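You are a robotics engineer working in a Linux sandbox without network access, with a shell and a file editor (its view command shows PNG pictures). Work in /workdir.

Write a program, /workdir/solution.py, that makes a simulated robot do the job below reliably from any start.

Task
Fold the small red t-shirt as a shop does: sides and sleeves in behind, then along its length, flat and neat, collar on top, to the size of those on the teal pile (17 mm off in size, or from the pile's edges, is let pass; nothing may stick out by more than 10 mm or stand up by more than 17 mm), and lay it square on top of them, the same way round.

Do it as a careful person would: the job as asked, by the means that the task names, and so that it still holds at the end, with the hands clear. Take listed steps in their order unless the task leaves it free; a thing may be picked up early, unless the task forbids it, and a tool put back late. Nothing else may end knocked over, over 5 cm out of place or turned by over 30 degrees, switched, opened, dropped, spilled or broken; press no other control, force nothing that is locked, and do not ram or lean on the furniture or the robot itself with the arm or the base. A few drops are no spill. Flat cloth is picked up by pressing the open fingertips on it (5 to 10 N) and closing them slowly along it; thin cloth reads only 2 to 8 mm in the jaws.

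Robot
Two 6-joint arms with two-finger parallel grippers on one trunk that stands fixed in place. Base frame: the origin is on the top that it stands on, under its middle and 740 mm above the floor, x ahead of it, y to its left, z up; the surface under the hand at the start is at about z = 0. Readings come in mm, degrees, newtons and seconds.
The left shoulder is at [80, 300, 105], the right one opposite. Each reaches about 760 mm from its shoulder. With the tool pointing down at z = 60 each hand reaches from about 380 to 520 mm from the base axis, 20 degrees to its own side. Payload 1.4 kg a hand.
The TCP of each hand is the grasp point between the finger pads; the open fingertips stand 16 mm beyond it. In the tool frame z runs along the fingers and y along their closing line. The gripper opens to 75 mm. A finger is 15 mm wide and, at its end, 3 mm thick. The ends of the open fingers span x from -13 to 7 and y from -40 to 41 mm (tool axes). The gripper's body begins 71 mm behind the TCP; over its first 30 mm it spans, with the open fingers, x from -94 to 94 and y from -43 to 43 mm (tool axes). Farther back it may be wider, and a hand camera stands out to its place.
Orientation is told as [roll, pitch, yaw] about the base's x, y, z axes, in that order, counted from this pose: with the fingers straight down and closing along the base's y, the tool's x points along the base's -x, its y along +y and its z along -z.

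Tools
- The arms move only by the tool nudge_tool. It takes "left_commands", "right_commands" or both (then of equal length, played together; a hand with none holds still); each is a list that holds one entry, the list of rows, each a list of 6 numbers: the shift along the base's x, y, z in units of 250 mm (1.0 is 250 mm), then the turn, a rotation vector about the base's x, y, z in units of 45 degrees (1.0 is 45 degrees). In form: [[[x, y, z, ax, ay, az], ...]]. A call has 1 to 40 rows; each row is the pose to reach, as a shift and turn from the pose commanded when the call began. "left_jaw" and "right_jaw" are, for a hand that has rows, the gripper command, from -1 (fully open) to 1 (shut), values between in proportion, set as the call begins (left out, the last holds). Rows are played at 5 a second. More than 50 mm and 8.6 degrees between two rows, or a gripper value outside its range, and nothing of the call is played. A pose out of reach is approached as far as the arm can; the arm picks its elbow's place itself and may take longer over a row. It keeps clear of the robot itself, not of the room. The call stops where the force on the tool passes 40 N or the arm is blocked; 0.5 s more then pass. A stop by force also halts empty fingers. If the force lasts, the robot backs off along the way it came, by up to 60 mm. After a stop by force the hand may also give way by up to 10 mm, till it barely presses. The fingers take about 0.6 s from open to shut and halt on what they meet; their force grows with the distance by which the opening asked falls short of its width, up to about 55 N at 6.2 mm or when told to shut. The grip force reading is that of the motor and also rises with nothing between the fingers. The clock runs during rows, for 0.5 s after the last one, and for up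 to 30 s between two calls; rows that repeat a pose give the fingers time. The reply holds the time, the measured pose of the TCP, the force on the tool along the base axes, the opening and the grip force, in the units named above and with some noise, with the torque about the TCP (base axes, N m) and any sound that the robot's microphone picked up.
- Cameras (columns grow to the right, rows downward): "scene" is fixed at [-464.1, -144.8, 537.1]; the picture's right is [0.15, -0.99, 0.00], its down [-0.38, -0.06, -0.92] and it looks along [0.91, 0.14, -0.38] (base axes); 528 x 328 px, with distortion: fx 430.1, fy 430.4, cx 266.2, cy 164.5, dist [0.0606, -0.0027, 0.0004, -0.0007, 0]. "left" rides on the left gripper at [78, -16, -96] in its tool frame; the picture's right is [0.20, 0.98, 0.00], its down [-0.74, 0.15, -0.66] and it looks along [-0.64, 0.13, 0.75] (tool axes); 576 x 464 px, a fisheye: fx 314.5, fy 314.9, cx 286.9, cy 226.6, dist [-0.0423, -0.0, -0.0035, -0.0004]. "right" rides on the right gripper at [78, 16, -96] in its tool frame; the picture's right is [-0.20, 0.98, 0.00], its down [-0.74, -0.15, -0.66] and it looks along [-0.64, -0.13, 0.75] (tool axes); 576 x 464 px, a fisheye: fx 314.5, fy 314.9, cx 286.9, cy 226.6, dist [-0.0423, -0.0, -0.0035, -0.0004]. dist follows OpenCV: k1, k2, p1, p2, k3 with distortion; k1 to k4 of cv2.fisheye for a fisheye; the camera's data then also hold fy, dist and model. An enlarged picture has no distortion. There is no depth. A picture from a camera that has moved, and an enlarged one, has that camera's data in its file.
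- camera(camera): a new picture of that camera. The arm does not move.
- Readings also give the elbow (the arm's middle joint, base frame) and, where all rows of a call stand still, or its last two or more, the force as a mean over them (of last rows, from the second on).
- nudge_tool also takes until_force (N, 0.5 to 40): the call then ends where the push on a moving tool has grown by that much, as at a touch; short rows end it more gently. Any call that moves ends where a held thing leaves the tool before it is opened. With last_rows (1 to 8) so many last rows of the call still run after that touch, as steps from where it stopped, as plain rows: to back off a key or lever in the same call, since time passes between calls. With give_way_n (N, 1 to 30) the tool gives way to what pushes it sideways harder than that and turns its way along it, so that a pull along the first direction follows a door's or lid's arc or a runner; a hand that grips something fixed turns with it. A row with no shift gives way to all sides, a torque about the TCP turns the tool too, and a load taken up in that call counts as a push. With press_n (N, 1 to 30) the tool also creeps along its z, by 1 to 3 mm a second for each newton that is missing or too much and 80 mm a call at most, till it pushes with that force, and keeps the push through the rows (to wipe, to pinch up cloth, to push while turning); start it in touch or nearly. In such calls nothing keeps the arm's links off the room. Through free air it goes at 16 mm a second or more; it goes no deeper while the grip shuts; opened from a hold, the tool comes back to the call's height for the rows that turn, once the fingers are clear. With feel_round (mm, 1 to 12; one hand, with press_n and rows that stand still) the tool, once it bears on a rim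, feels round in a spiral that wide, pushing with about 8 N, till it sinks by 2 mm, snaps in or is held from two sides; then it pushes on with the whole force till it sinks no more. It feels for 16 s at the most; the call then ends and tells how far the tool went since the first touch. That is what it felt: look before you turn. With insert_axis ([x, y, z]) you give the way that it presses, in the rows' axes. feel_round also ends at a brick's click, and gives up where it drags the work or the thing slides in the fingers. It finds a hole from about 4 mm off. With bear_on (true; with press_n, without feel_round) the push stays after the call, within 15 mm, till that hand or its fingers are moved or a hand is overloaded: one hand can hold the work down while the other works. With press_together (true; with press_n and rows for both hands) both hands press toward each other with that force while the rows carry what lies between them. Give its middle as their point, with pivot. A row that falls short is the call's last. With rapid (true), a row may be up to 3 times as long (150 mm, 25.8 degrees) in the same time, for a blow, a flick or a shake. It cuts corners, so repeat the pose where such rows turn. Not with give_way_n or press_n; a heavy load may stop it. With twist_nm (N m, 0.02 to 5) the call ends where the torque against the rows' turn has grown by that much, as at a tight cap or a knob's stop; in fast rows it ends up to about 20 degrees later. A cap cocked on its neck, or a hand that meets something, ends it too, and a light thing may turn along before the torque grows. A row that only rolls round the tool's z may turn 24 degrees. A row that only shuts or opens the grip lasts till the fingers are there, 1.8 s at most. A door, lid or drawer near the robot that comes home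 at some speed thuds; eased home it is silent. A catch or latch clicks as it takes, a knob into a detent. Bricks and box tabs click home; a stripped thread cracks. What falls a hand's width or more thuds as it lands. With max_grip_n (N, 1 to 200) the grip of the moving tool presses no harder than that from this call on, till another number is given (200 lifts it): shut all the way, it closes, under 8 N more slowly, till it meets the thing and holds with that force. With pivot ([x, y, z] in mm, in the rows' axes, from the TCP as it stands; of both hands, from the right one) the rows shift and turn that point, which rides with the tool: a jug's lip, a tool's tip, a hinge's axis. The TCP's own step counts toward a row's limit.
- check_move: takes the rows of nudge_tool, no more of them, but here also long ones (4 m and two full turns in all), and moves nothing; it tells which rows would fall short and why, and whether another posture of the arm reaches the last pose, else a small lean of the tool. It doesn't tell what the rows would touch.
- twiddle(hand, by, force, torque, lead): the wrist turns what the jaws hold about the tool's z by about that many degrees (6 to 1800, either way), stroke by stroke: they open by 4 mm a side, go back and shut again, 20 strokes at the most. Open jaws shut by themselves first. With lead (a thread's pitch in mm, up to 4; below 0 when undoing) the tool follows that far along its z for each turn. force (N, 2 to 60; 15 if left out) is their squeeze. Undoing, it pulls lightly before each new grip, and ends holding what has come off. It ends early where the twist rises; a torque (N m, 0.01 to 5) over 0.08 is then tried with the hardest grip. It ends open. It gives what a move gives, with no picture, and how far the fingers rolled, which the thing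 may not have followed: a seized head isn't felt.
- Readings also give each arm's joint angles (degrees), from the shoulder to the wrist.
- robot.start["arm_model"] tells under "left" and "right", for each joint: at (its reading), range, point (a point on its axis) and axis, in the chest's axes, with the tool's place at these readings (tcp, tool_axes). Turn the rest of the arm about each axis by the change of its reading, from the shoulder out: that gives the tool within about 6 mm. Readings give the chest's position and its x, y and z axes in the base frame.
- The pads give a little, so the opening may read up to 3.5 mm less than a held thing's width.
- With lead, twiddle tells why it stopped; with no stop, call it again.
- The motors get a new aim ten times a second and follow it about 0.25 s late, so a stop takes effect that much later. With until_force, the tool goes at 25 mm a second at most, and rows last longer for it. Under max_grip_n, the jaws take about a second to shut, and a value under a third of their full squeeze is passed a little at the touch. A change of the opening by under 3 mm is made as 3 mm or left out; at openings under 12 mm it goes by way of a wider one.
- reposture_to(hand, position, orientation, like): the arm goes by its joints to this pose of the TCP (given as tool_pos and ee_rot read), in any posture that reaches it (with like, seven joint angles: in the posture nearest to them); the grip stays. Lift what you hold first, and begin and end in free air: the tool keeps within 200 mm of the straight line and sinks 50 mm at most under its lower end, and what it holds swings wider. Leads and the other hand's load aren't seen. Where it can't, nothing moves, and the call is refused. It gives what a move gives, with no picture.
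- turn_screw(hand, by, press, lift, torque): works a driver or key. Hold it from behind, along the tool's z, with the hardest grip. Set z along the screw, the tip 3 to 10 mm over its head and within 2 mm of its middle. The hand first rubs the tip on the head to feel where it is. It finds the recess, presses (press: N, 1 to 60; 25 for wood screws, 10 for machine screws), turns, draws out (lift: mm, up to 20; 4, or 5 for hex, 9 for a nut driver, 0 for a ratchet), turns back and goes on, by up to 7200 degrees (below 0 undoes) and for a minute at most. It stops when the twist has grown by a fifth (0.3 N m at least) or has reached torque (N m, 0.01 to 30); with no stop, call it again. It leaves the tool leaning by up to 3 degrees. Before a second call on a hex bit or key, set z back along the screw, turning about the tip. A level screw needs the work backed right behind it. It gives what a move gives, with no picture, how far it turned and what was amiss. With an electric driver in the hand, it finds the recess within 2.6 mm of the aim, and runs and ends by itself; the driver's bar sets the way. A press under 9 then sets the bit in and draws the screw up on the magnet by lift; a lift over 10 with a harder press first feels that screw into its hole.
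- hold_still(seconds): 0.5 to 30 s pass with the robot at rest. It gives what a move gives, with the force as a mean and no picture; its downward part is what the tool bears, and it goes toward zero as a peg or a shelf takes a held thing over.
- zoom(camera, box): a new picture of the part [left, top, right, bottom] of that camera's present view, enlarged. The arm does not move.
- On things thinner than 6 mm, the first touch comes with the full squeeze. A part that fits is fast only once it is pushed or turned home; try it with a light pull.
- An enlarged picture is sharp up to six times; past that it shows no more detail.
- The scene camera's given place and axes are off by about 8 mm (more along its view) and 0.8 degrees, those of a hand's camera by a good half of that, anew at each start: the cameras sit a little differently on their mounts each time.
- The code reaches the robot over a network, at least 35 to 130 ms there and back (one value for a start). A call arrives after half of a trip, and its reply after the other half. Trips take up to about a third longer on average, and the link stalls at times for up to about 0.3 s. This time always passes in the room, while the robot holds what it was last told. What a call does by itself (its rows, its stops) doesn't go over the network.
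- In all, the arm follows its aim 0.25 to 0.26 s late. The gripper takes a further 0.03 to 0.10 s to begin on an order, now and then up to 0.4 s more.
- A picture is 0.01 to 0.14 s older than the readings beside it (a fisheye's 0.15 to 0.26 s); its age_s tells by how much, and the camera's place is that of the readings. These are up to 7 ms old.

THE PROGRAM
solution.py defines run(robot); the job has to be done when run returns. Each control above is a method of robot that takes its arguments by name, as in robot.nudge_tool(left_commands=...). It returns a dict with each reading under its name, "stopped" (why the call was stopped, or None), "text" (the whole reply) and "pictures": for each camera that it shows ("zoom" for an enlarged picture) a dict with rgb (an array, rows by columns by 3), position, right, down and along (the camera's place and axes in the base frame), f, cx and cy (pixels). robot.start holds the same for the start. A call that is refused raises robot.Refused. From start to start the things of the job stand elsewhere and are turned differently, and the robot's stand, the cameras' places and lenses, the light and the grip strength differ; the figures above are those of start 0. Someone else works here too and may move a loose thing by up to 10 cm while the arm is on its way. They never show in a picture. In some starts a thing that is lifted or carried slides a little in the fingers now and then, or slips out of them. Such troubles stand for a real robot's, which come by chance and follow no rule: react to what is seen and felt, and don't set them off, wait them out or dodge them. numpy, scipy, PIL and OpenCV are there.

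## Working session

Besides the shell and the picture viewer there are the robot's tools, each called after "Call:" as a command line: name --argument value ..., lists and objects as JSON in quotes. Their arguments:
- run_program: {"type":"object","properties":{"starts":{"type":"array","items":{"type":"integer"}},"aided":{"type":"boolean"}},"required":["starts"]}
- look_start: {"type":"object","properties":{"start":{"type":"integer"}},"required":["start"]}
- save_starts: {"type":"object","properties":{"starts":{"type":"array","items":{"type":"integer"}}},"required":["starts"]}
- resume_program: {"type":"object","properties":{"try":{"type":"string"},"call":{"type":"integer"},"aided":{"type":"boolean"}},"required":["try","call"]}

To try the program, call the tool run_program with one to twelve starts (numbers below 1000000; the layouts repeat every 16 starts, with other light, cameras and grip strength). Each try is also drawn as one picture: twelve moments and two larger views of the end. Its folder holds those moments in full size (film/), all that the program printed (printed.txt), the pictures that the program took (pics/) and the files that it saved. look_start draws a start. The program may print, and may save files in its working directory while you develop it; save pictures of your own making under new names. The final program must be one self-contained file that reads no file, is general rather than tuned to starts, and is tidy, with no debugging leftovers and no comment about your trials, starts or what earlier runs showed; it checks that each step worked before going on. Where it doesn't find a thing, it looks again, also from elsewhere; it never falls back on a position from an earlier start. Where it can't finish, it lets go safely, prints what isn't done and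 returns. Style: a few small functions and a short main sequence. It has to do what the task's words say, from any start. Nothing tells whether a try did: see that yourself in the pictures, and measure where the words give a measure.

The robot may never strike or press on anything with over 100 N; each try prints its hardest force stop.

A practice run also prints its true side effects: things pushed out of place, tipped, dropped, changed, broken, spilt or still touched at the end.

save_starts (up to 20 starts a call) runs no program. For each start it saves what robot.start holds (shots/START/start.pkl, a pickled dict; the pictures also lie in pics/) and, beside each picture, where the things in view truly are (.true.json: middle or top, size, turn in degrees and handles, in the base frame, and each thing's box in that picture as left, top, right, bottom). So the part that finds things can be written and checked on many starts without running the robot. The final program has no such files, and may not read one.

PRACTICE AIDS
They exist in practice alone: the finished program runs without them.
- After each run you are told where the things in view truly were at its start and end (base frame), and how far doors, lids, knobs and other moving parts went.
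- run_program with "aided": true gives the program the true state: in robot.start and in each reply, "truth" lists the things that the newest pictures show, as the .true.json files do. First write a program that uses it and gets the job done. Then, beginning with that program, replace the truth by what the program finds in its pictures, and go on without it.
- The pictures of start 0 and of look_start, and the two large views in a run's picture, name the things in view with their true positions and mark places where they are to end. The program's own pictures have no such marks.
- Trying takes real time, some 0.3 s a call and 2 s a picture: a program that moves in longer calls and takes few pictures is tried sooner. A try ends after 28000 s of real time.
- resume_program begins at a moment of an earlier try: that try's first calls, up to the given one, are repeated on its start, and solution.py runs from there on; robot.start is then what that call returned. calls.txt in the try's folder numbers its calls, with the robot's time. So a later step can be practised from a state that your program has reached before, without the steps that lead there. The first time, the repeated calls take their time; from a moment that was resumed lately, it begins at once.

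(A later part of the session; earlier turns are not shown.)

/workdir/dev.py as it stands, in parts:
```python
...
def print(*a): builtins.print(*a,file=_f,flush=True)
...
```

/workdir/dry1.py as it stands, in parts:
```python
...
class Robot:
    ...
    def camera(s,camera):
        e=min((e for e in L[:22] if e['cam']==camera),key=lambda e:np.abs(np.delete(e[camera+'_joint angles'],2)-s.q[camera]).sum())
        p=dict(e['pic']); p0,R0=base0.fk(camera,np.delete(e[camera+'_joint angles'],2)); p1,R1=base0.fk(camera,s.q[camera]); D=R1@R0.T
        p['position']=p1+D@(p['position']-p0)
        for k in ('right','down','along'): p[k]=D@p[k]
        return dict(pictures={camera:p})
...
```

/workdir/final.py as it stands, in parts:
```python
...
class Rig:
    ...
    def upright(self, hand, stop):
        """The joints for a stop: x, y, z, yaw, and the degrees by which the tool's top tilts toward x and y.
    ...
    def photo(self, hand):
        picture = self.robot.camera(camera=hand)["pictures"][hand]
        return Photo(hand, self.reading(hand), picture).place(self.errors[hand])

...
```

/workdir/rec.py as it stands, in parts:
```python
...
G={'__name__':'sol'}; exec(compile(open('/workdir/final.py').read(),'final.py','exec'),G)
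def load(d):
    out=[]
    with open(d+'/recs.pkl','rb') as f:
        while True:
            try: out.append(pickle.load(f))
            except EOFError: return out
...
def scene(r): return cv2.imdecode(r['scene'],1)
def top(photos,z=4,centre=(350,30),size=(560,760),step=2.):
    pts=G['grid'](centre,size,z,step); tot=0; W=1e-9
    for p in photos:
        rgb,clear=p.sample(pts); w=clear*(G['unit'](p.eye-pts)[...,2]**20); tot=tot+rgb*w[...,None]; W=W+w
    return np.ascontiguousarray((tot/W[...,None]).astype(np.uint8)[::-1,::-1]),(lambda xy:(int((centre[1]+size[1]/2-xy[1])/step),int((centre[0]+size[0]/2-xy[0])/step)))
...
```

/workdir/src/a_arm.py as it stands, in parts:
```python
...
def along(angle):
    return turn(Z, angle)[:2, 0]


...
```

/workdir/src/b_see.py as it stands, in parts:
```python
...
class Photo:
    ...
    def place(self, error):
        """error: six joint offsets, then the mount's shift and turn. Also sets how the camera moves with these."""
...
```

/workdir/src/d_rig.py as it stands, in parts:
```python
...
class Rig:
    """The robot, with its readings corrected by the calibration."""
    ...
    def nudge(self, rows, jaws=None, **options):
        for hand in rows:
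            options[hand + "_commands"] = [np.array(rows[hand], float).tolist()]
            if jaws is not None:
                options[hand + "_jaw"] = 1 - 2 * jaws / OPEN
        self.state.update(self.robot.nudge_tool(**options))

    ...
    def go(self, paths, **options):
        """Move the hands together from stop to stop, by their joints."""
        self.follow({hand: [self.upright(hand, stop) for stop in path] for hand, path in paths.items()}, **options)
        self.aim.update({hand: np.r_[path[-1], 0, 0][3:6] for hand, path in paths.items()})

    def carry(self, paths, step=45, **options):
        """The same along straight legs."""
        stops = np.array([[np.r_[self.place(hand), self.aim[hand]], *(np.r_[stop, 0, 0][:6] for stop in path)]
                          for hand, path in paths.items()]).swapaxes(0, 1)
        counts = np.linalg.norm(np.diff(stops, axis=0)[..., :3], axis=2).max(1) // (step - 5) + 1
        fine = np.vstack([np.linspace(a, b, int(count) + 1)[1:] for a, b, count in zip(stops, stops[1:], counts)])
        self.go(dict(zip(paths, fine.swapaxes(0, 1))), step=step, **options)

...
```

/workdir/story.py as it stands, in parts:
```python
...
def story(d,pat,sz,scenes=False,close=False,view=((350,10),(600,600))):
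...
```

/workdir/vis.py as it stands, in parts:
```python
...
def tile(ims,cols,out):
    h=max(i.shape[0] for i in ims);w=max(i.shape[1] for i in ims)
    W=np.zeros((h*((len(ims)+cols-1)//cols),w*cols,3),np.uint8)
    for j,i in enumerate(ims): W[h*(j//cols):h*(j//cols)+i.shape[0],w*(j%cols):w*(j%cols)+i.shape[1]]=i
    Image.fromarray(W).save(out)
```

View /workdir/v/a.png

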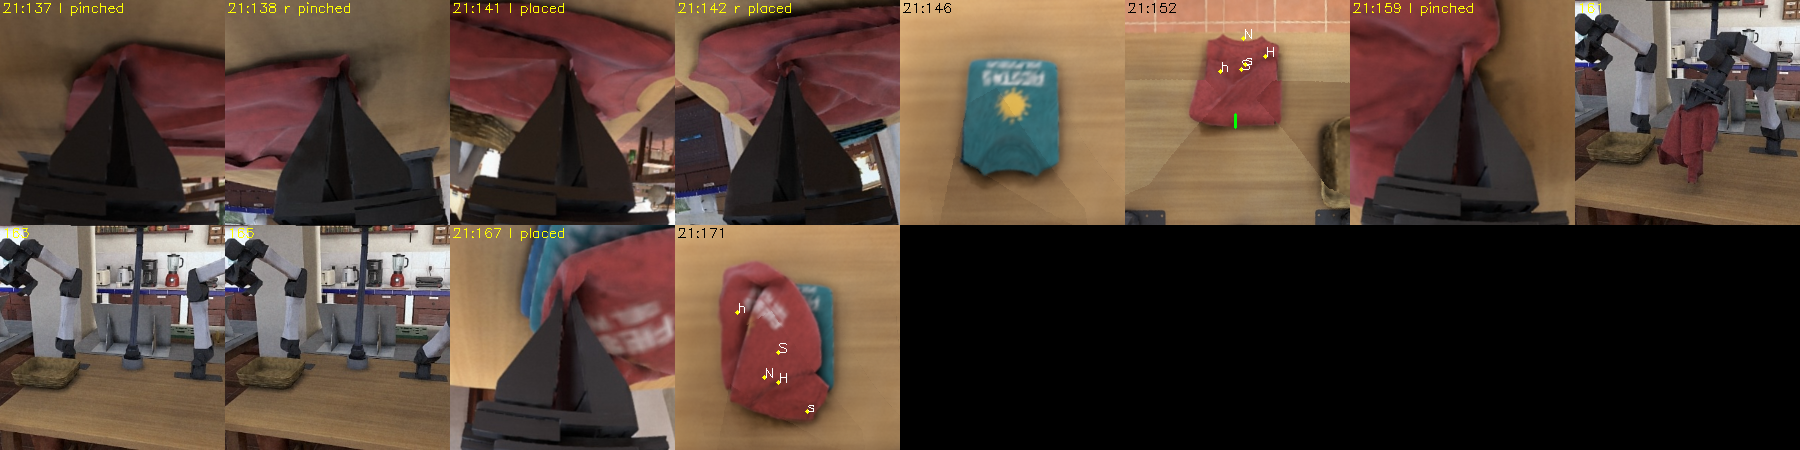

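View /workdir/runs/017_start21/film.png

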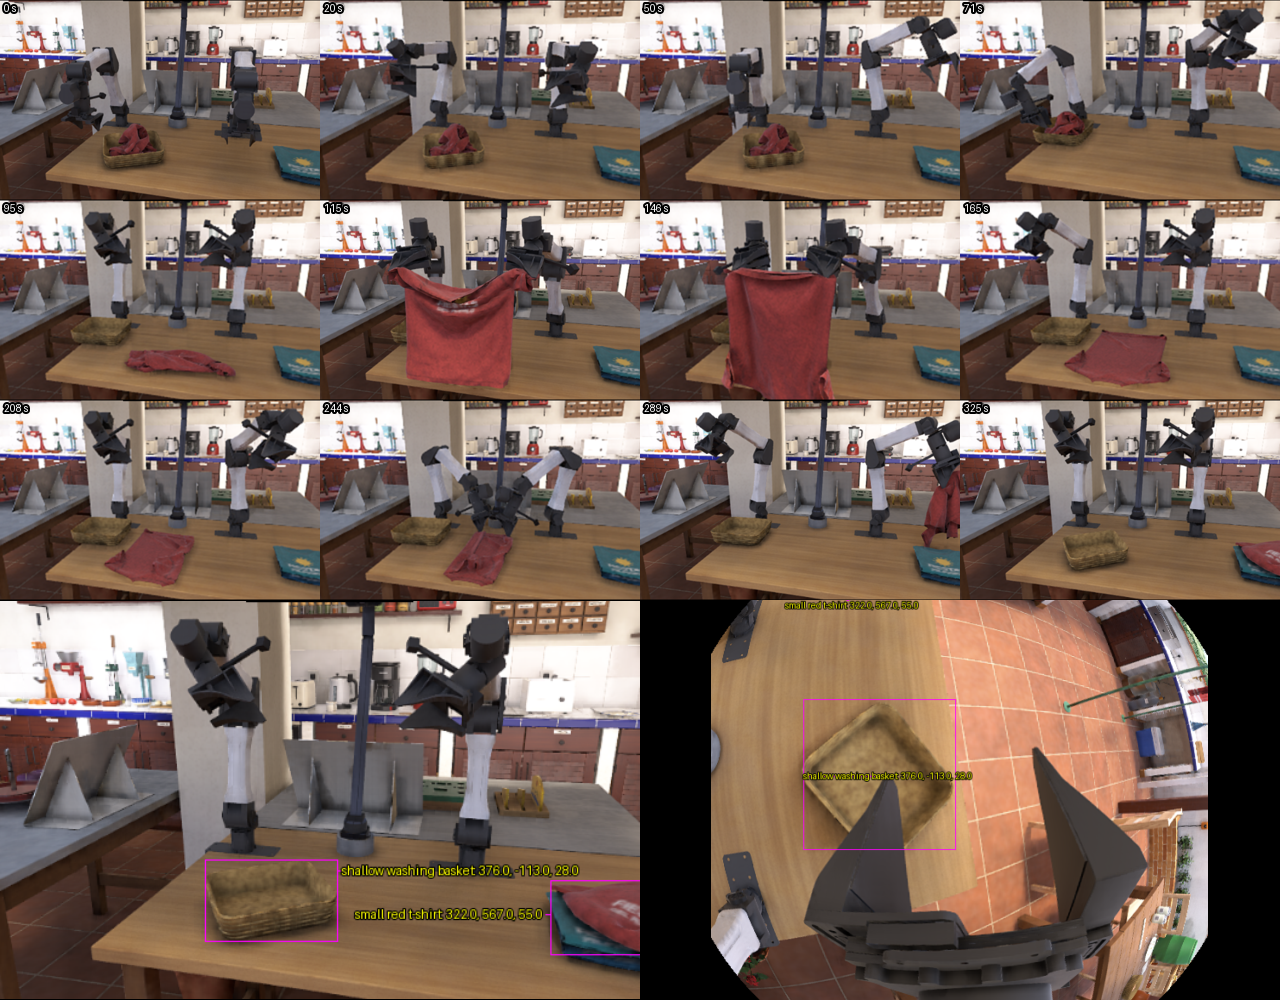

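```bash
cd /workdir; python3 -c "
import json,numpy as np,glob
for t in json.load(open(glob.glob('shots/0/pics/*scene.true.json')[0])): print(t)
P=np.load('v/piles.npy'); print(P.round()); print(np.hypot(P[:,0]-60,P[:,1]+300).round())
" 2>&1 | cut -c1-900; ls shots/0/pics; cat runs/017_start21/printed.txt | tail -20 | cut -c1-600; cat vis.py rec.py | head -80
```

```text
time_s
things
[[255. 566.  31.]
 [290. 379. -29.]
 [254. 532.  17.]
 [376. 454. -12.]
 [213. 532. -24.]
 [317. 529.  -3.]
 [366. 617.  15.]
 [229. 484. -17.]
 [214. 612.  18.]
 [293. 492. -26.]
 [366. 503.  -5.]
 [282. 559.   6.]
 [245. 495. -27.]
 [342. 481.  -6.]
 [344. 495. -25.]
 [363. 583. -12.]]
[888. 717. 854. 818. 846. 868. 967. 802. 925. 826. 859. 887. 816. 830.
 844. 934.]
000_left.json
000_left.png
000_left.true.json
000_right.json
000_right.png
000_right.true.json
000_scene.json
000_scene.png
000_scene.true.json
import numpy as np, cv2, json, pickle
from PIL import Image
def loadpic(png):
    p=json.load(open(png[:-4]+'.json')); p['rgb']=np.array(Image.open(png).convert('RGB')); return p
def project(pic,P,C=None,c=None):
    C=np.c_[pic['right'],pic['down'],pic['along']] if C is None else C
    c=np.array(pic['position']) if c is None else c
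    X=(np.asarray(P,float)-c)@C; r=np.hypot(X[...,0],X[...,1])+1e-9
    m=pic.get('model'); k=pic.get('dist')
    if m=='fisheye':
        t=np.arctan2(r,X[...,2]); t2=t*t; s=t*(1+t2*(k[0]+t2*(k[1]+t2*(k[2]+t2*k[3]))))/r; s=np.where(t<1.3,s,1e3)
    else:
        z=np.maximum(X[...,2],1e-3); s=1/z
        if m: r2=(r/z)**2; s=s*np.where(r2<1.5,1+k[0]*r2+k[1]*r2*r2,1e3)
    return np.stack([pic['cx']+pic['f']*s*X[...,0],pic['cy']+pic.get('fy',pic['f'])*s*X[...,1]],-1)
def topview(pic,z=0,x=(-50,700),y=(-550,850),res=2.,C=None,c=None):
    """rows: x from far to near; cols: y from left to right"""
    X,Y=np.meshgrid(np.arange(x[1],x[0],-res),np.arange(y[1],y[0],-res),indexing='ij')
    uv=project(pic,np.stack([X,Y,np.full_like(X,z)],-1),C,c).astype(np.float32)
    return cv2.remap(pic['rgb'],uv[...,0],uv[...,1],cv2.INTER_LINEAR)
def grid(im,x=(-50,700),y=(-550,850),res=2.):
    im=im.copy()
    for a in range(int(np.ceil(x[0]/100))*100,x[1],100):
        r=min(int((x[1]-a)/res),im.shape[0]-1); im[r]=im[r]*.6+100; cv2.putText(im,str(a),(0,r),0,.35,(255,255,0))
    for a in range(int(np.ceil(y[0]/100))*100,y[1],100):
        r=min(int((y[1]-a)/res),im.shape[1]-1); im[:,r]=im[:,r]*.6+100; cv2.putText(im,str(a),(r,10),0,.35,(255,255,0))
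    return im
def tile(ims,cols,out):
    h=max(i.shape[0] for i in ims);w=max(i.shape[1] for i in ims)
    W=np.zeros((h*((len(ims)+cols-1)//cols),w*cols,3),np.uint8)
    for j,i in enumerate(ims): W[h*(j//cols):h*(j//cols)+i.shape[0],w*(j%cols):w*(j%cols)+i.shape[1]]=i
    Image.fromarray(W).save(out)
import pickle,cv2,numpy as np,sys,os,glob
sys.path.insert(0,'/workdir')
import vis
G={'__name__':'sol'}; exec(compile(open('/workdir/final.py').read(),'final.py','exec'),G)
def load(d):
    out=[]
    with open(d+'/recs.pkl','rb') as f:
        while True:
            try: out.append(pickle.load(f))
            except EOFError: return out
def photo(r):
    p=dict(r['pic']); p['rgb']=cv2.imdecode(p['rgb'],1); return G['Photo'](r['hand'],r['q'],p).place(r['errors'][r['hand']])
def scene(r): return cv2.imdecode(r['scene'],1)
def top(photos,z=4,centre=(350,30),size=(560,760),step=2.):
    pts=G['grid'](centre,size,z,step); tot=0; W=1e-9
    for p in photos:
        rgb,clear=p.sample(pts); w=clear*(G['unit'](p.eye-pts)[...,2]**20); tot=tot+rgb*w[...,None]; W=W+w
    return np.ascontiguousarray((tot/W[...,None]).astype(np.uint8)[::-1,::-1]),(lambda xy:(int((centre[1]+size[1]/2-xy[1])/step),int((centre[0]+size[0]/2-xy[0])/step)))
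def marks(im,px,t):
    if isinstance(t,list): t=next((x for x in t if 'red' in x['name']),None)
    if not t: return im
    for c,n in zip(t['own_corners']+[t['neck']],'HhSsN'):
        cv2.circle(im,px(c),2,(255,255,0),-1); cv2.putText(im,n,px(c),0,.45,(255,255,255))
    return im
```

```bash
cd /workdir; cat shots/0/pics/000_scene.true.json | tr -d ' \n' | cut -c1-2500; echo; cat shots/0/pics/000_left.true.json | tr -d ' \n' | cut -c1-1500; echo; python3 - <<'E'
import json,glob
for s in range(16):
    for f in glob.glob(f'shots/{s}/pics/*scene.true.json'):
        for t in json.load(open(f))['things']:
            if 'red' not in t['name'] and 'basket' not in t['name']: print(s,t)
E
```

```text
{"time_s":0.0,"things":[{"name":"smallredt-shirt","centre":[280.0,-151.0,43.0],"corners":[[189.0,-126.0,51.0],[305.0,-254.0,27.0],[376.0,-178.0,11.0],[294.0,-60.0,26.0]],"top_z":129.0,"own_corners":[[295.0,-118.0,8.0],[293.0,-178.0,7.0],[319.0,-238.0,7.0],[232.0,-107.0,7.0]],"lies_open":0.17,"neck":[279.0,-184.0,59.0],"box":[287,220,384,285]},{"name":"shallowwashingbasket","centre":[285.0,-160.0,28.0],"size":[235.0,215.0,55.0],"yaw":98.0,"tilt":0,"foot_top_z":[0.0,55.0],"box":[277,223,408,309]},{"name":"foldedtealt-shirt","centre":[255.0,566.0,31.0],"size":[189.0,229.0,21.0],"yaw":121.0,"tilt":0,"foot_top_z":[21.0,42.0],"box":[-3,211,45,267]},{"name":"foldedtealt-shirt","centre":[253.0,577.0,10.0],"size":[189.0,229.0,21.0],"yaw":118.0,"tilt":0,"foot_top_z":[-2.0,22.0],"box":[-3,261,30,274]}]}

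{"time_s":0.0,"things":[{"name":"smallredt-shirt","centre":[280.0,-151.0,43.0],"corners":[[189.0,-126.0,51.0],[305.0,-254.0,27.0],[376.0,-178.0,11.0],[294.0,-60.0,26.0]],"top_z":129.0,"own_corners":[[295.0,-118.0,8.0],[293.0,-178.0,7.0],[319.0,-238.0,7.0],[232.0,-107.0,7.0]],"lies_open":0.17,"neck":[279.0,-184.0,59.0]},{"name":"shallowwashingbasket","centre":[285.0,-160.0,28.0],"size":[235.0,215.0,55.0],"yaw":98.0,"tilt":0,"foot_top_z":[0.0,55.0]},{"name":"foldedtealt-shirt","centre":[255.0,566.0,31.0],"size":[189.0,229.0,21.0],"yaw":121.0,"tilt":0,"foot_top_z":[21.0,42.0],"box":[462,-58,621,214]},{"name":"foldedtealt-shirt","centre":[253.0,577.0,10.0],"size":[189.0,229.0,21.0],"yaw":118.0,"tilt":0,"foot_top_z":[-2.0,22.0],"box":[449,-68,621,207]}]}

0 {'name': 'folded teal t-shirt', 'centre': [255.0, 566.0, 31.0], 'size': [189.0, 229.0, 21.0], 'yaw': 121.0, 'tilt': 0, 'foot_top_z': [21.0, 42.0], 'box': [-3, 211, 45, 267]}
0 {'name': 'folded teal t-shirt', 'centre': [253.0, 577.0, 10.0], 'size': [189.0, 229.0, 21.0], 'yaw': 118.0, 'tilt': 0, 'foot_top_z': [-2.0, 22.0], 'box': [-3, 261, 30, 274]}
1 {'name': 'folded teal t-shirt', 'centre': [290.0, 379.0, 31.0], 'size': [189.0, 229.0, 21.0], 'yaw': 61.0, 'tilt': 0, 'foot_top_z': [21.0, 42.0], 'box': [218, 125, 302, 156]}
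1 {'name': 'folded teal t-shirt', 'centre': [297.0, 381.0, 10.0], 'size': [189.0, 229.0, 21.0], 'yaw': 59.0, 'tilt': 0, 'foot_top_z': [-2.0, 22.0], 'box': [217, 140, 305, 163]}
2 {'name': 'folded teal t-shirt', 'centre': [254.0, 532.0, 31.0], 'size': [189.0, 229.0, 21.0], 'yaw': 107.0, 'tilt': 0, 'foot_top_z': [21.0, 42.0], 'box': [514, 277, 535, 300]}
2 {'name': 'folded teal t-shirt', 'centre': [252.0, 536.0, 10.0], 'size': [189.0, 229.0, 21.0], 'yaw': 104.0, 'tilt': 0, 'foot_top_z': [-2.0, 22.0], 'box': [519, 291, 535, 308]}
3 {'name': 'folded teal t-shirt', 'centre': [376.0, 454.0, 31.0], 'size': [189.0, 229.0, 21.0], 'yaw': 78.0, 'tilt': 0, 'foot_top_z': [21.0, 42.0], 'box': [461, 235, 535, 284]}
3 {'name': 'folded teal t-shirt', 'centre': [379.0, 466.0, 10.0], 'size': [189.0, 229.0, 21.0], 'yaw': 76.0, 'tilt': 0, 'foot_top_z': [-2.0, 22.0], 'box': [466, 246, 535, 298]}
4 {'name': 'folded teal t-shirt', 'centre': [213.0, 532.0, 31.0], 'size': [189.0, 229.0, 21.0], 'yaw': 66.0, 'tilt': 0, 'foot_top_z': [21.0, 42.0], 'box': [506, 236, 535, 296]}
4 {'name': 'folded teal t-shirt', 'centre': [219.0, 534.0, 10.0], 'size': [189.0, 229.0, 21.0], 'yaw': 63.0, 'tilt': 0, 'foot_top_z': [-2.0, 22.0], 'box': [506, 284, 535, 310]}
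5 {'name': 'folded teal t-shirt', 'centre': [317.0, 529.0, 31.0], 'size': [189.0, 229.0, 21.0], 'yaw': 87.0, 'tilt': 0, 'foot_top_z': [21.0, 42.0], 'box': [511, 254, 534, 277]}
5 {'name': 'folded teal t-shirt', 'centre': [319.0, 540.0, 10.0], 'size': [189.0, 229.0, 21.0], 'yaw': 85.0, 'tilt': 0, 'foot_top_z': [-2.0, 22.0], 'box': [517, 266, 535, 285]}
6 {'name': 'folded teal t-shirt', 'centre': [366.0, 617.0, 31.0], 'size': [189.0, 229.0, 21.0], 'yaw': 105.0, 'tilt': 0, 'foot_top_z': [21.0, 42.0]}
6 {'name': 'folded teal t-shirt', 'centre': [363.0, 619.0, 10.0], 'size': [189.0, 229.0, 21.0], 'yaw': 103.0, 'tilt': 0, 'foot_top_z': [-2.0, 22.0]}
7 {'name': 'folded teal t-shirt', 'centre': [229.0, 484.0, 31.0], 'size': [189.0, 229.0, 21.0], 'yaw': 73.0, 'tilt': 0, 'foot_top_z': [21.0, 42.0], 'box': [448, 225, 534, 266]}
7 {'name': 'folded teal t-shirt', 'centre': [234.0, 491.0, 10.0], 'size': [189.0, 229.0, 21.0], 'yaw': 70.0, 'tilt': 0, 'foot_top_z': [-2.0, 22.0], 'box': [444, 233, 534, 278]}
8 {'name': 'folded teal t-shirt', 'centre': [214.0, 612.0, 31.0], 'size': [189.0, 229.0, 21.0], 'yaw': 108.0, 'tilt': 0, 'foot_top_z': [21.0, 42.0]}
8 {'name': 'folded teal t-shirt', 'centre': [212.0, 617.0, 10.0], 'size': [189.0, 229.0, 21.0], 'yaw': 105.0, 'tilt': 0, 'foot_top_z': [-2.0, 22.0]}
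9 {'name': 'folded teal t-shirt', 'centre': [293.0, 492.0, 31.0], 'size': [189.0, 229.0, 21.0], 'yaw': 64.0, 'tilt': 0, 'foot_top_z': [21.0, 42.0], 'box': [457, 245, 536, 327]}
9 {'name': 'folded teal t-shirt', 'centre': [300.0, 494.0, 10.0], 'size': [189.0, 229.0, 21.0], 'yaw': 61.0, 'tilt': 0, 'foot_top_z': [-2.0, 22.0], 'box': [456, 297, 536, 332]}
10 {'name': 'folded teal t-shirt', 'centre': [366.0, 503.0, 31.0], 'size': [189.0, 229.0, 21.0], 'yaw': 85.0, 'tilt': 0, 'foot_top_z': [21.0, 42.0], 'box': [438, 251, 535, 301]}
10 {'name': 'folded teal t-shirt', 'centre': [368.0, 516.0, 10.0], 'size': [189.0, 229.0, 21.0], 'yaw': 83.0, 'tilt': 0, 'foot_top_z': [-2.0, 22.0], 'box': [444, 271, 535, 313]}
11 {'name': 'folded teal t-shirt', 'centre': [282.0, 559.0, 31.0], 'size': [189.0, 229.0, 21.0], 'yaw': 96.0, 'tilt': 0, 'foot_top_z': [21.0, 42.0], 'box': [386, 177, 474, 211]}
11 {'name': 'folded teal t-shirt', 'centre': [280.0, 564.0, 10.0], 'size': [189.0, 229.0, 21.0], 'yaw': 94.0, 'tilt': 0, 'foot_top_z': [-2.0, 22.0], 'box': [390, 192, 476, 217]}
12 {'name': 'folded teal t-shirt', 'centre': [245.0, 495.0, 31.0], 'size': [189.0, 229.0, 21.0], 'yaw': 63.0, 'tilt': 0, 'foot_top_z': [21.0, 42.0]}
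12 {'name': 'folded teal t-shirt', 'centre': [252.0, 497.0, 10.0], 'size': [189.0, 229.0, 21.0], 'yaw': 60.0, 'tilt': 0, 'foot_top_z': [-2.0, 22.0]}
13 {'name': 'folded teal t-shirt', 'centre': [342.0, 481.0, 31.0], 'size': [189.0, 229.0, 21.0], 'yaw': 84.0, 'tilt': 0, 'foot_top_z': [21.0, 42.0], 'box': [419, 237, 515, 297]}
13 {'name': 'folded teal t-shirt', 'centre': [344.0, 495.0, 10.0], 'size': [189.0, 229.0, 21.0], 'yaw': 82.0, 'tilt': 0, 'foot_top_z': [-2.0, 22.0], 'box': [425, 262, 516, 308]}
14 {'name': 'folded teal t-shirt', 'centre': [344.0, 495.0, 31.0], 'size': [189.0, 229.0, 21.0], 'yaw': 65.0, 'tilt': 0, 'foot_top_z': [21.0, 42.0]}
14 {'name': 'folded teal t-shirt', 'centre': [351.0, 497.0, 10.0], 'size': [189.0, 229.0, 21.0], 'yaw': 62.0, 'tilt': 0, 'foot_top_z': [-2.0, 22.0]}
15 {'name': 'folded teal t-shirt', 'centre': [363.0, 583.0, 31.0], 'size': [189.0, 229.0, 21.0], 'yaw': 78.0, 'tilt': 0, 'foot_top_z': [21.0, 42.0]}
15 {'name': 'folded teal t-shirt', 'centre': [366.0, 594.0, 10.0], 'size': [189.0, 229.0, 21.0], 'yaw': 75.0, 'tilt': 0, 'foot_top_z': [-2.0, 22.0]}
```

View /workdir/start0/pics/000_scene.png

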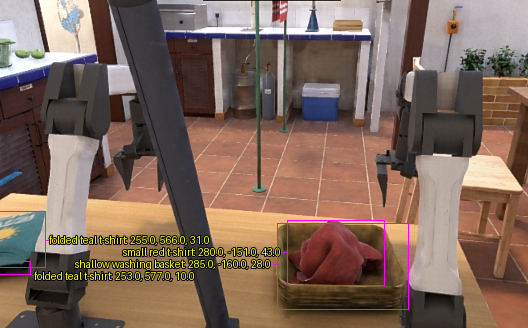

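```bash
cd /workdir
cat src/a_arm.py src/b_see.py src/c_find.py src/d_rig.py > solution.py; cat >> solution.py <<'E'

def run(robot):
    rig = Rig(robot)
    def teal():
        r = robot.camera(camera="left")
        for t in r["truth"]:
            if "teal" in t["name"]: print("  ", t["centre"], t["yaw"], t["tilt"])
    T = [t for t in robot.start["truth"] if "teal" in t["name"]][0]
    c, a = np.array(T["centre"][:2]), T["yaw"]
    try:
        p = c + 135 * along(a)
        rig.go({"left": [(*p, 150, a + 0 - 90 + 90), (*p, 70, a), (*p, 30, a)]}, jaws=70)
        print(rig.place("left").round(), rig.state["left_force"]); teal()
        for k in range(3):
            rig.nudge({"left": [np.r_[-along(a) * 10 * (i + 1) / 250, 0, 0, 0, 0] for i in range(4)]}, until_force=14)
            print(rig.place("left").round(), rig.state["left_force"], rig.state["stopped"]); teal()
        rig.carry({"left": [(*p, 150, a)]})
    except Exception as e:
        print("EXC", e)
E
```

```text
(no output)
```

Call:
run_program --starts '[5,10]' --aided true

```text
start 5: the program ran to its end; ended at 12 s after 9 calls; force stops 0; side effects: tee pile was pushed out of place; picture: runs/018_start5/film.png
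truly, at the start (base frame, mm): small red t-shirt middle [365.0, -115.0, 42.0], its own corners (two of the hem, then the upper outer ends) [[370.0, -79.0, 8.0], [387.0, -137.0, 7.0], [428.0, -186.0, 7.0], [306.0, -87.0, 7.0]], the middle of its top edge [375.0, -147.0, 59.0], 16% lying open; shallow washing basket middle [373.0, -122.0, 28.0], turned 116.0 degrees; folded teal t-shirt middle [317.0, 529.0, 31.0], turned 87.0 degrees; folded teal t-shirt middle [319.0, 540.0, 10.0], turned 85.0 degrees
truly, at the end (base frame, mm): small red t-shirt middle [365.0, -115.0, 42.0], its own corners (two of the hem, then the upper outer ends) [[370.0, -79.0, 8.0], [387.0, -137.0, 7.0], [428.0, -186.0, 7.0], [306.0, -87.0, 7.0]], the middle of its top edge [375.0, -147.0, 59.0], 16% lying open; shallow washing basket middle [373.0, -122.0, 28.0], turned 116.0 degrees; folded teal t-shirt middle [315.0, 447.0, 31.0], turned 92.0 degrees; folded teal t-shirt middle [314.0, 456.0, 10.0], turned 91.0 degrees
[324. 667.  35.] [3.4, 5.0, 1.3]
   [319.0, 540.0, 10.0] 85.0 0
   [317.0, 529.0, 31.0] 87.0 0
[323. 630.  30.] [2.6, 3.4, 0.9] None
   [318.0, 532.0, 10.0] 88.0 0
   [317.0, 522.0, 31.0] 90.0 0
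[320. 592.  31.] [4.9, 6.8, 0.6] None
   [317.0, 494.0, 10.0] 89.0 0
   [316.0, 486.0, 31.0] 91.0 0
[320. 553.  33.] [1.5, 3.6, 2.0] None
   [314.0, 456.0, 10.0] 91.0 0
   [316.0, 448.0, 31.0] 92.0 0

start 10: the program ran to its end; ended at 12 s after 9 calls; force stops 0; side effects: tee pile was pushed out of place; picture: runs/018_start10/film.png
truly, at the start (base frame, mm): small red t-shirt middle [350.0, -124.0, 43.0], its own corners (two of the hem, then the upper outer ends) [[372.0, -95.0, 8.0], [359.0, -153.0, 7.0], [373.0, -216.0, 7.0], [311.0, -72.0, 7.0]], the middle of its top edge [344.0, -156.0, 59.0], 17% lying open; shallow washing basket middle [354.0, -134.0, 28.0], turned 88.0 degrees; folded teal t-shirt middle [366.0, 503.0, 31.0], turned 85.0 degrees; folded teal t-shirt middle [368.0, 516.0, 10.0], turned 83.0 degrees
truly, at the end (base frame, mm): small red t-shirt middle [350.0, -124.0, 43.0], its own corners (two of the hem, then the upper outer ends) [[372.0, -95.0, 8.0], [359.0, -153.0, 7.0], [373.0, -216.0, 7.0], [311.0, -72.0, 7.0]], the middle of its top edge [344.0, -156.0, 59.0], 17% lying open; shallow washing basket middle [354.0, -134.0, 28.0], turned 88.0 degrees; folded teal t-shirt middle [362.0, 420.0, 31.0], turned 91.0 degrees; folded teal t-shirt middle [364.0, 430.0, 10.0], turned 89.0 degrees
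[378. 638.  29.] [-6.5, -8.1, -2.4]
   [368.0, 516.0, 10.0] 83.0 0
   [366.0, 503.0, 31.0] 85.0 0
[374. 602.  30.] [1.5, 3.6, 1.2] None
   [367.0, 501.0, 10.0] 87.0 0
   [365.0, 491.0, 31.0] 89.0 0
[371. 565.  32.] [-1.4, -0.9, 0.3] None
   [365.0, 465.0, 10.0] 89.0 0
   [365.0, 458.0, 31.0] 92.0 0
[370. 527.  34.] [1.3, 2.3, -0.1] None
   [364.0, 430.0, 10.0] 89.0 0
   [363.0, 421.0, 31.0] 91.0 0
```

```bash
cd /workdir
python3 - <<'E'
from story import *
ims=[]
for s in (21,18):
    a=story(f'runs/017_start{s}','fold/overview|^fold$|fold',450,view=((350,10),(500,500)))
    print(len(a)); ims+=a[:1]+a[-4:]
a=[ims[i] for i in (0,1,2,4,5,6,7,9)]
vis.tile(a,4,'v/a.png')
E
```

```text
5
5
```

View /workdir/v/a.png

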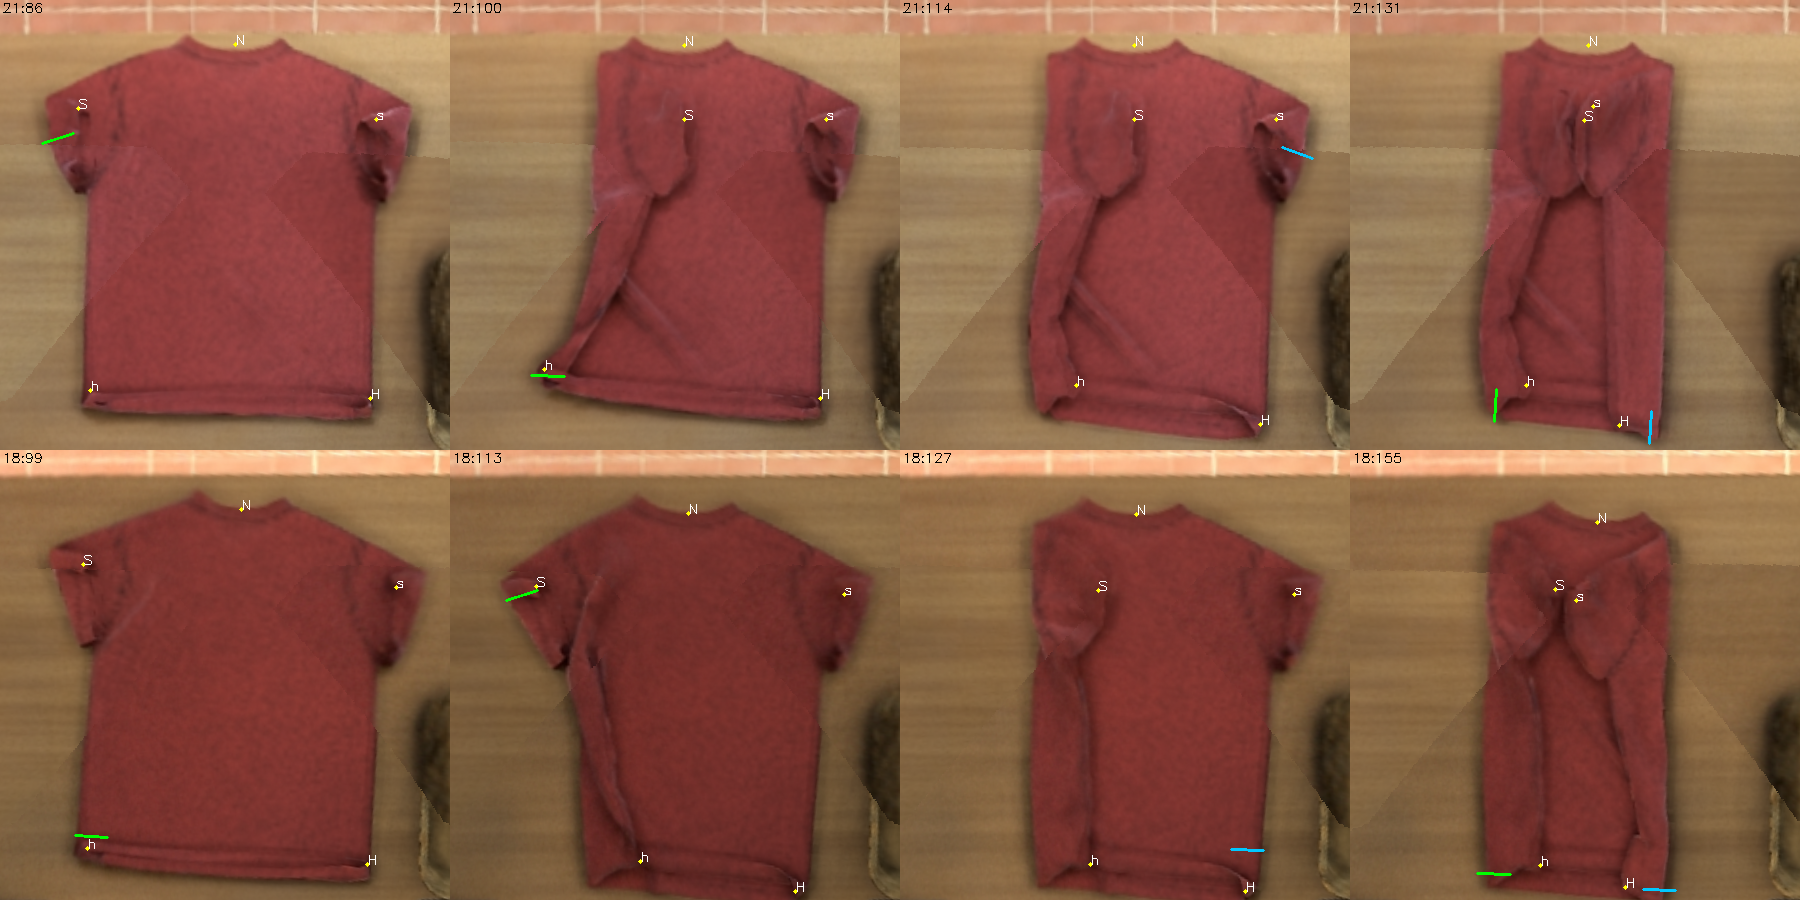

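```bash
cd /workdir; python3 - <<'E'
from story import *
ims=[]
for s in (21,18,16):
    a=story(f'runs/017_start{s}','^fold/overview',360,view=((350,10),(500,500)))
    b=story(f'runs/017_start{s}','fold_hem',360,close=True)
    c=story(f'runs/017_start{s}','stack/overview',360,view=((400,10),(360,360)))
    ims+=a[-1:]+b[0:1]+b[2:4]+c[:1]
vis.tile(ims,5,'v/a.png')
E
grep -A1 fold_hem runs/017_start21/log.txt | cut -c1-230 | head -40
```

```text
#133 t=240 real 7/1501 fold/fold_hem/pinch/pinch n=26 | l 148,97,74 2,-24,-95 F3,-2,2 w40.0 g0 | r 124,-67,75 -1,-23,91 F0,0,0 w40.0 g0 
#134 t=241 real 3/1504 fold/fold_hem/pinch/pinch n=2 | l 149,98,36 2,-24,-94 F-1,-1,2 w40.0 g0 | r 123,-75,37 0,-22,90 F0,1,2 w40.0 g0 
#135 t=242 real 14/1518 fold/fold_hem/pinch/pinch n=6 | l 151,91,24 2,-24,-95 F-1,1,4 w40.0 g0 | r 125,-67,23 -1,-23,90 F-1,0,5 w40.0 g0 
#136 t=244 real 19/1537 fold/fold_hem/pinch/pinch n=1 | l 152,87,23 2,-25,-95 F-1,3,8 w1.6 g50 | r 126,-63,23 -2,-24,91 F0,-2,7 w1.3 g50 
   truth 122,-37,8 163,58,9 464,-1,10 479,-12,5 neck 548,-5,2 open 0.56 top 47.0
#139 t=250 real 43/1587 fold/fold_hem/turn_over n=23 | l 476,82,45 -4,-32,-100 F4,-2,1 w1.6 g50 | r 486,-89,40 6,-33,96 F-9,-2,-2 w1.3 g50 
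#140 t=251 real 7/1594 fold/fold_hem/turn_over n=1 | l 478,81,43 -5,-33,-100 F-3,1,-1 w1.6 g50 | r 489,-86,45 6,-34,96 F-7,-2,-2 w1.3 g49 
   truth 498,-60,22 461,55,11 465,-1,9 479,-12,5 neck 548,-5,2 open 0.31 top 48.0
#143 t=253 real 17/1618 fold/fold_hem/turn_over/let_go/let_go n=1 | l 479,80,43 -5,-33,-100 F0,0,-1 w28.5 g0 | r 490,-86,45 6,-35,96 F1,0,0 w28.2 g0 
#144 t=255 real 12/1630 fold/fold_hem/turn_over/let_go/let_go n=7 | l 514,151,166 17,-30,-110 F6,0,3 w28.5 g0 | r 527,-152,168 -17,-33,107 F8,1,4 w28.2 g0 
#145 t=262 real 8/1637 stack/look_for_pile n=32 | l 259,520,408 -47,28,136 F1,0,0 w74.9 g0 
```

View /workdir/v/a.png

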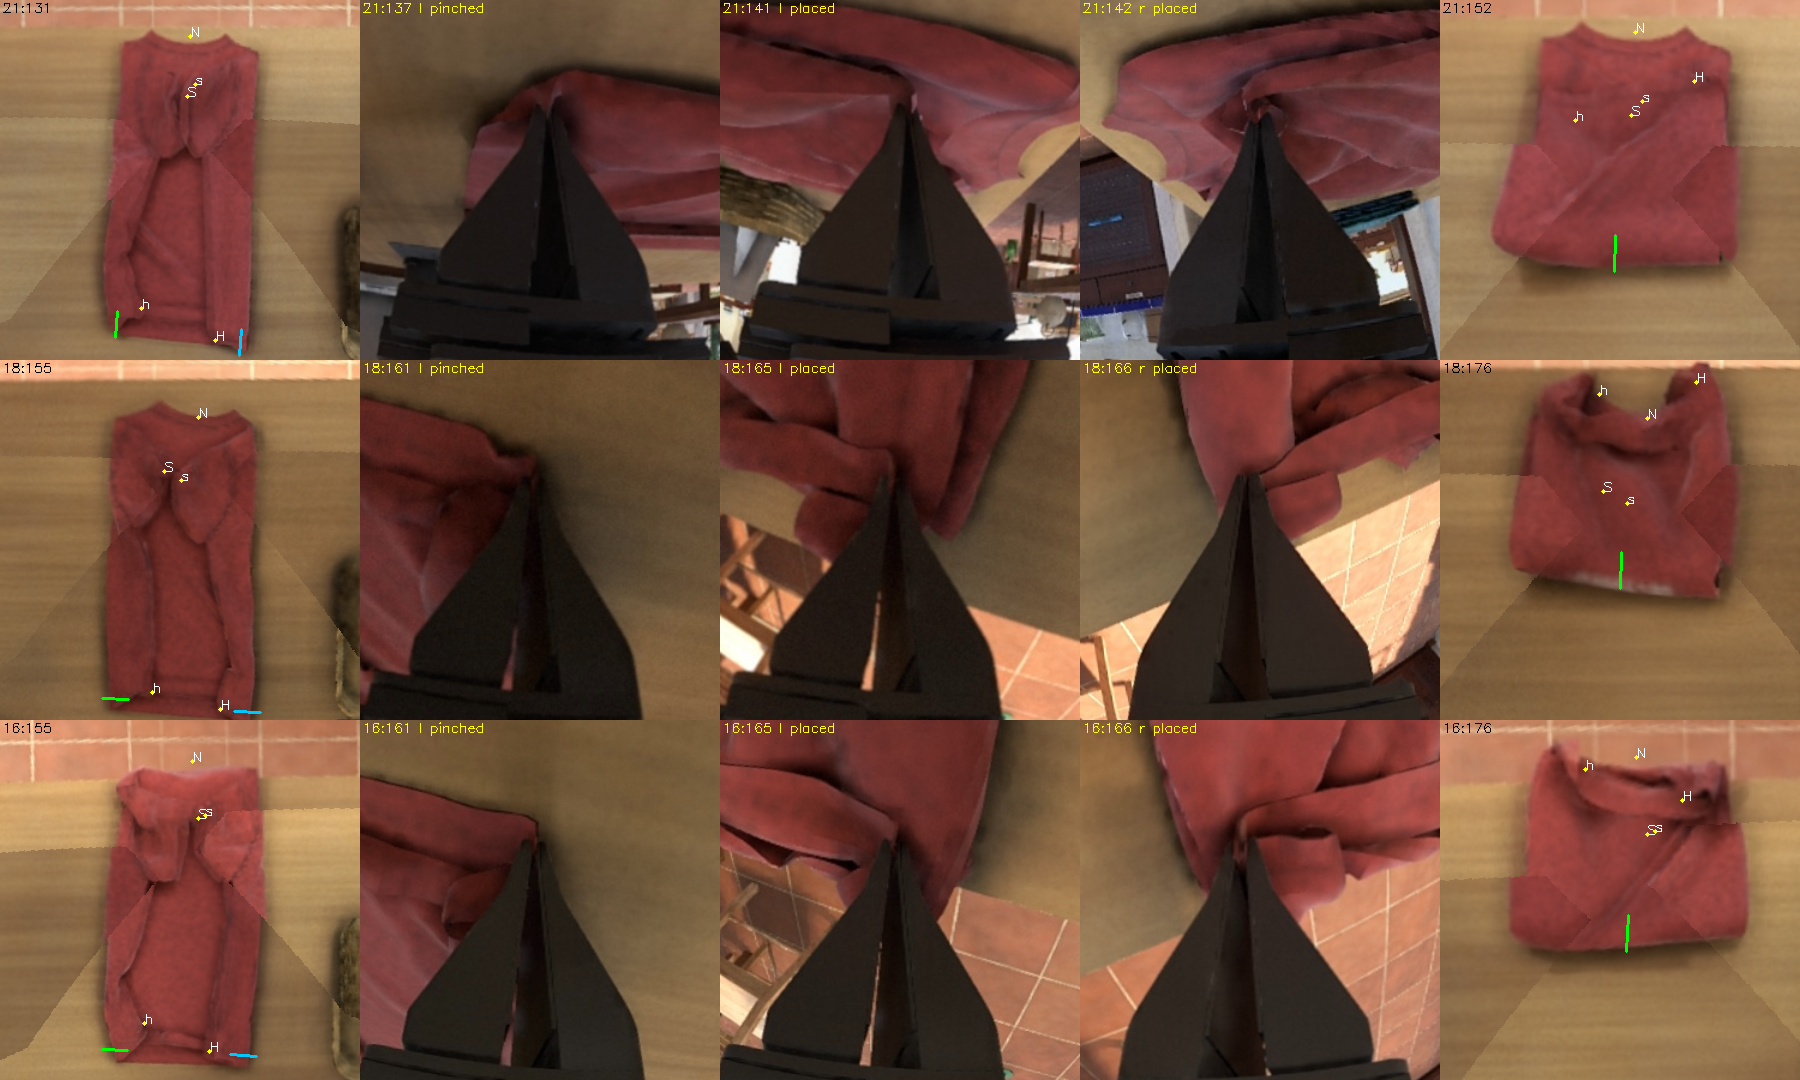

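```bash
cd /workdir; python3 - <<'E'
from story import *
ims=[]
for s in (16,21,24):
    R=load(f'runs/017_start{s}'); P=[photo(r) for r in R if 'pic' in r and 'calib' in r['where']]
    im,px=top(P,z=0,centre=(280,150),size=(760,1300),step=2.2)
    for x in range(0,700,100): cv2.line(im,px((x,800)),px((x,-500)),(255,255,0),1); cv2.putText(im,str(x),px((x,800)),0,.4,(0,0,0))
    for y in range(-400,800,100): cv2.line(im,px((660,y)),px((-100,y)),(255,255,0),1); cv2.putText(im,str(y),px((630,y)),0,.4,(0,0,0))
    ims.append(im)
vis.tile(ims,3,'v/a.png')
rig=G['Rig'].__new__(G['Rig']); rig.errors={h:np.zeros(12) for h in G['HANDS']}
for x in (40,60,80,100,120):
  for y in (80,150):
    o=[]
    for yaw,tx,ty in ((-90,0,22),(-90,0,8),(-90,20,0),(0,0,8),(-60,0,0),(-110,0,10)):
        try:
            q=rig.upright('left',(x,y,20,yaw,tx,ty)); R=G['chain']('left',q)[3]; o.append(f"{np.degrees(-R[0,2]):.0f}/{np.degrees(-R[1,2]):.0f}/y{G['heading'](R[:,1])-90:.0f}")
        except Exception as e: o.append('-')
    print(x,y,o)
E
grep -h "truth" runs/017_start21/log.txt | awk '{print $NF}' | tr '\n' ' '; sed -n '125,135p' runs/017_start21/calls.txt | cut -c1-100;  sed -n '150,157p' runs/017_start18/calls.txt | cut -c1-100
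```

```text
40 80 ['0/22/y-90', '0/9/y-90', '20/1/y-90', '0/9/y-0', '0/1/y-60', '0/11/y-110']
40 150 ['-', '-3/-18/y-91', '17/-19/y-83', '0/9/y-0', '-1/-6/y-60', '-4/-19/y-110']
60 80 ['-0/22/y-90', '-0/9/y-90', '20/1/y-90', '0/9/y-0', '0/1/y-60', '-0/11/y-110']
60 150 ['-', '0/-21/y-90', '20/-16/y-84', '-0/9/y-0', '0/-11/y-60', '-0/-16/y-109']
80 80 ['-0/22/y-90', '-0/9/y-90', '20/1/y-90', '-0/9/y-0', '-0/1/y-60', '-0/11/y-110']
80 150 ['-', '3/-18/y-89', '21/-13/y-84', '-0/9/y-0', '2/-14/y-61', '3/-10/y-109']
100 80 ['-0/22/y-90', '-0/9/y-90', '20/0/y-90', '-0/9/y-0', '-0/1/y-60', '-0/11/y-110']
100 150 ['9/-12/y-87', '6/-15/y-89', '21/-5/y-88', '-0/9/y-0', '4/-14/y-60', '4/-4/y-110']
120 80 ['-0/22/y-90', '-0/9/y-90', '19/0/y-90', '-0/9/y-0', '-0/1/y-60', '-0/11/y-110']
120 150 ['11/-5/y-87', '6/-8/y-89', '19/0/y-90', '-0/9/y-0', '5/-13/y-60', '1/8/y-110']
129.0 123.0 295.0 110.0 47.0 47.0 411.0 101.0 39.0 39.0 40.0 410.0 35.0 30.0 30.0 30.0 30.0 30.0 34.0 33.0 33.0 34.0 34.0 34.0 34.0 34.0 47.0 47.0 47.0 47.0 47.0 47.0 48.0 48.0 48.0 48.0 48.0 48.0 49.0 297.0 347.0 126.0 124.0 84.0 84.0 84.0 84.0 84.0 84.0 125 225.3 s nudge_tool
126 227.8 s nudge_tool
127 231.4 s nudge_tool
128 231.5 s camera
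129 231.6 s camera
130 232.9 s nudge_tool
131 233.0 s camera
132 233.1 s camera
133 239.6 s nudge_tool
134 240.6 s nudge_tool
135 242.4 s nudge_tool
150 267.6 s nudge_tool
151 267.6 s camera
152 268.6 s nudge_tool
153 271.0 s nudge_tool
154 274.6 s nudge_tool
155 274.7 s camera
156 274.8 s camera
157 279.4 s nudge_tool
```

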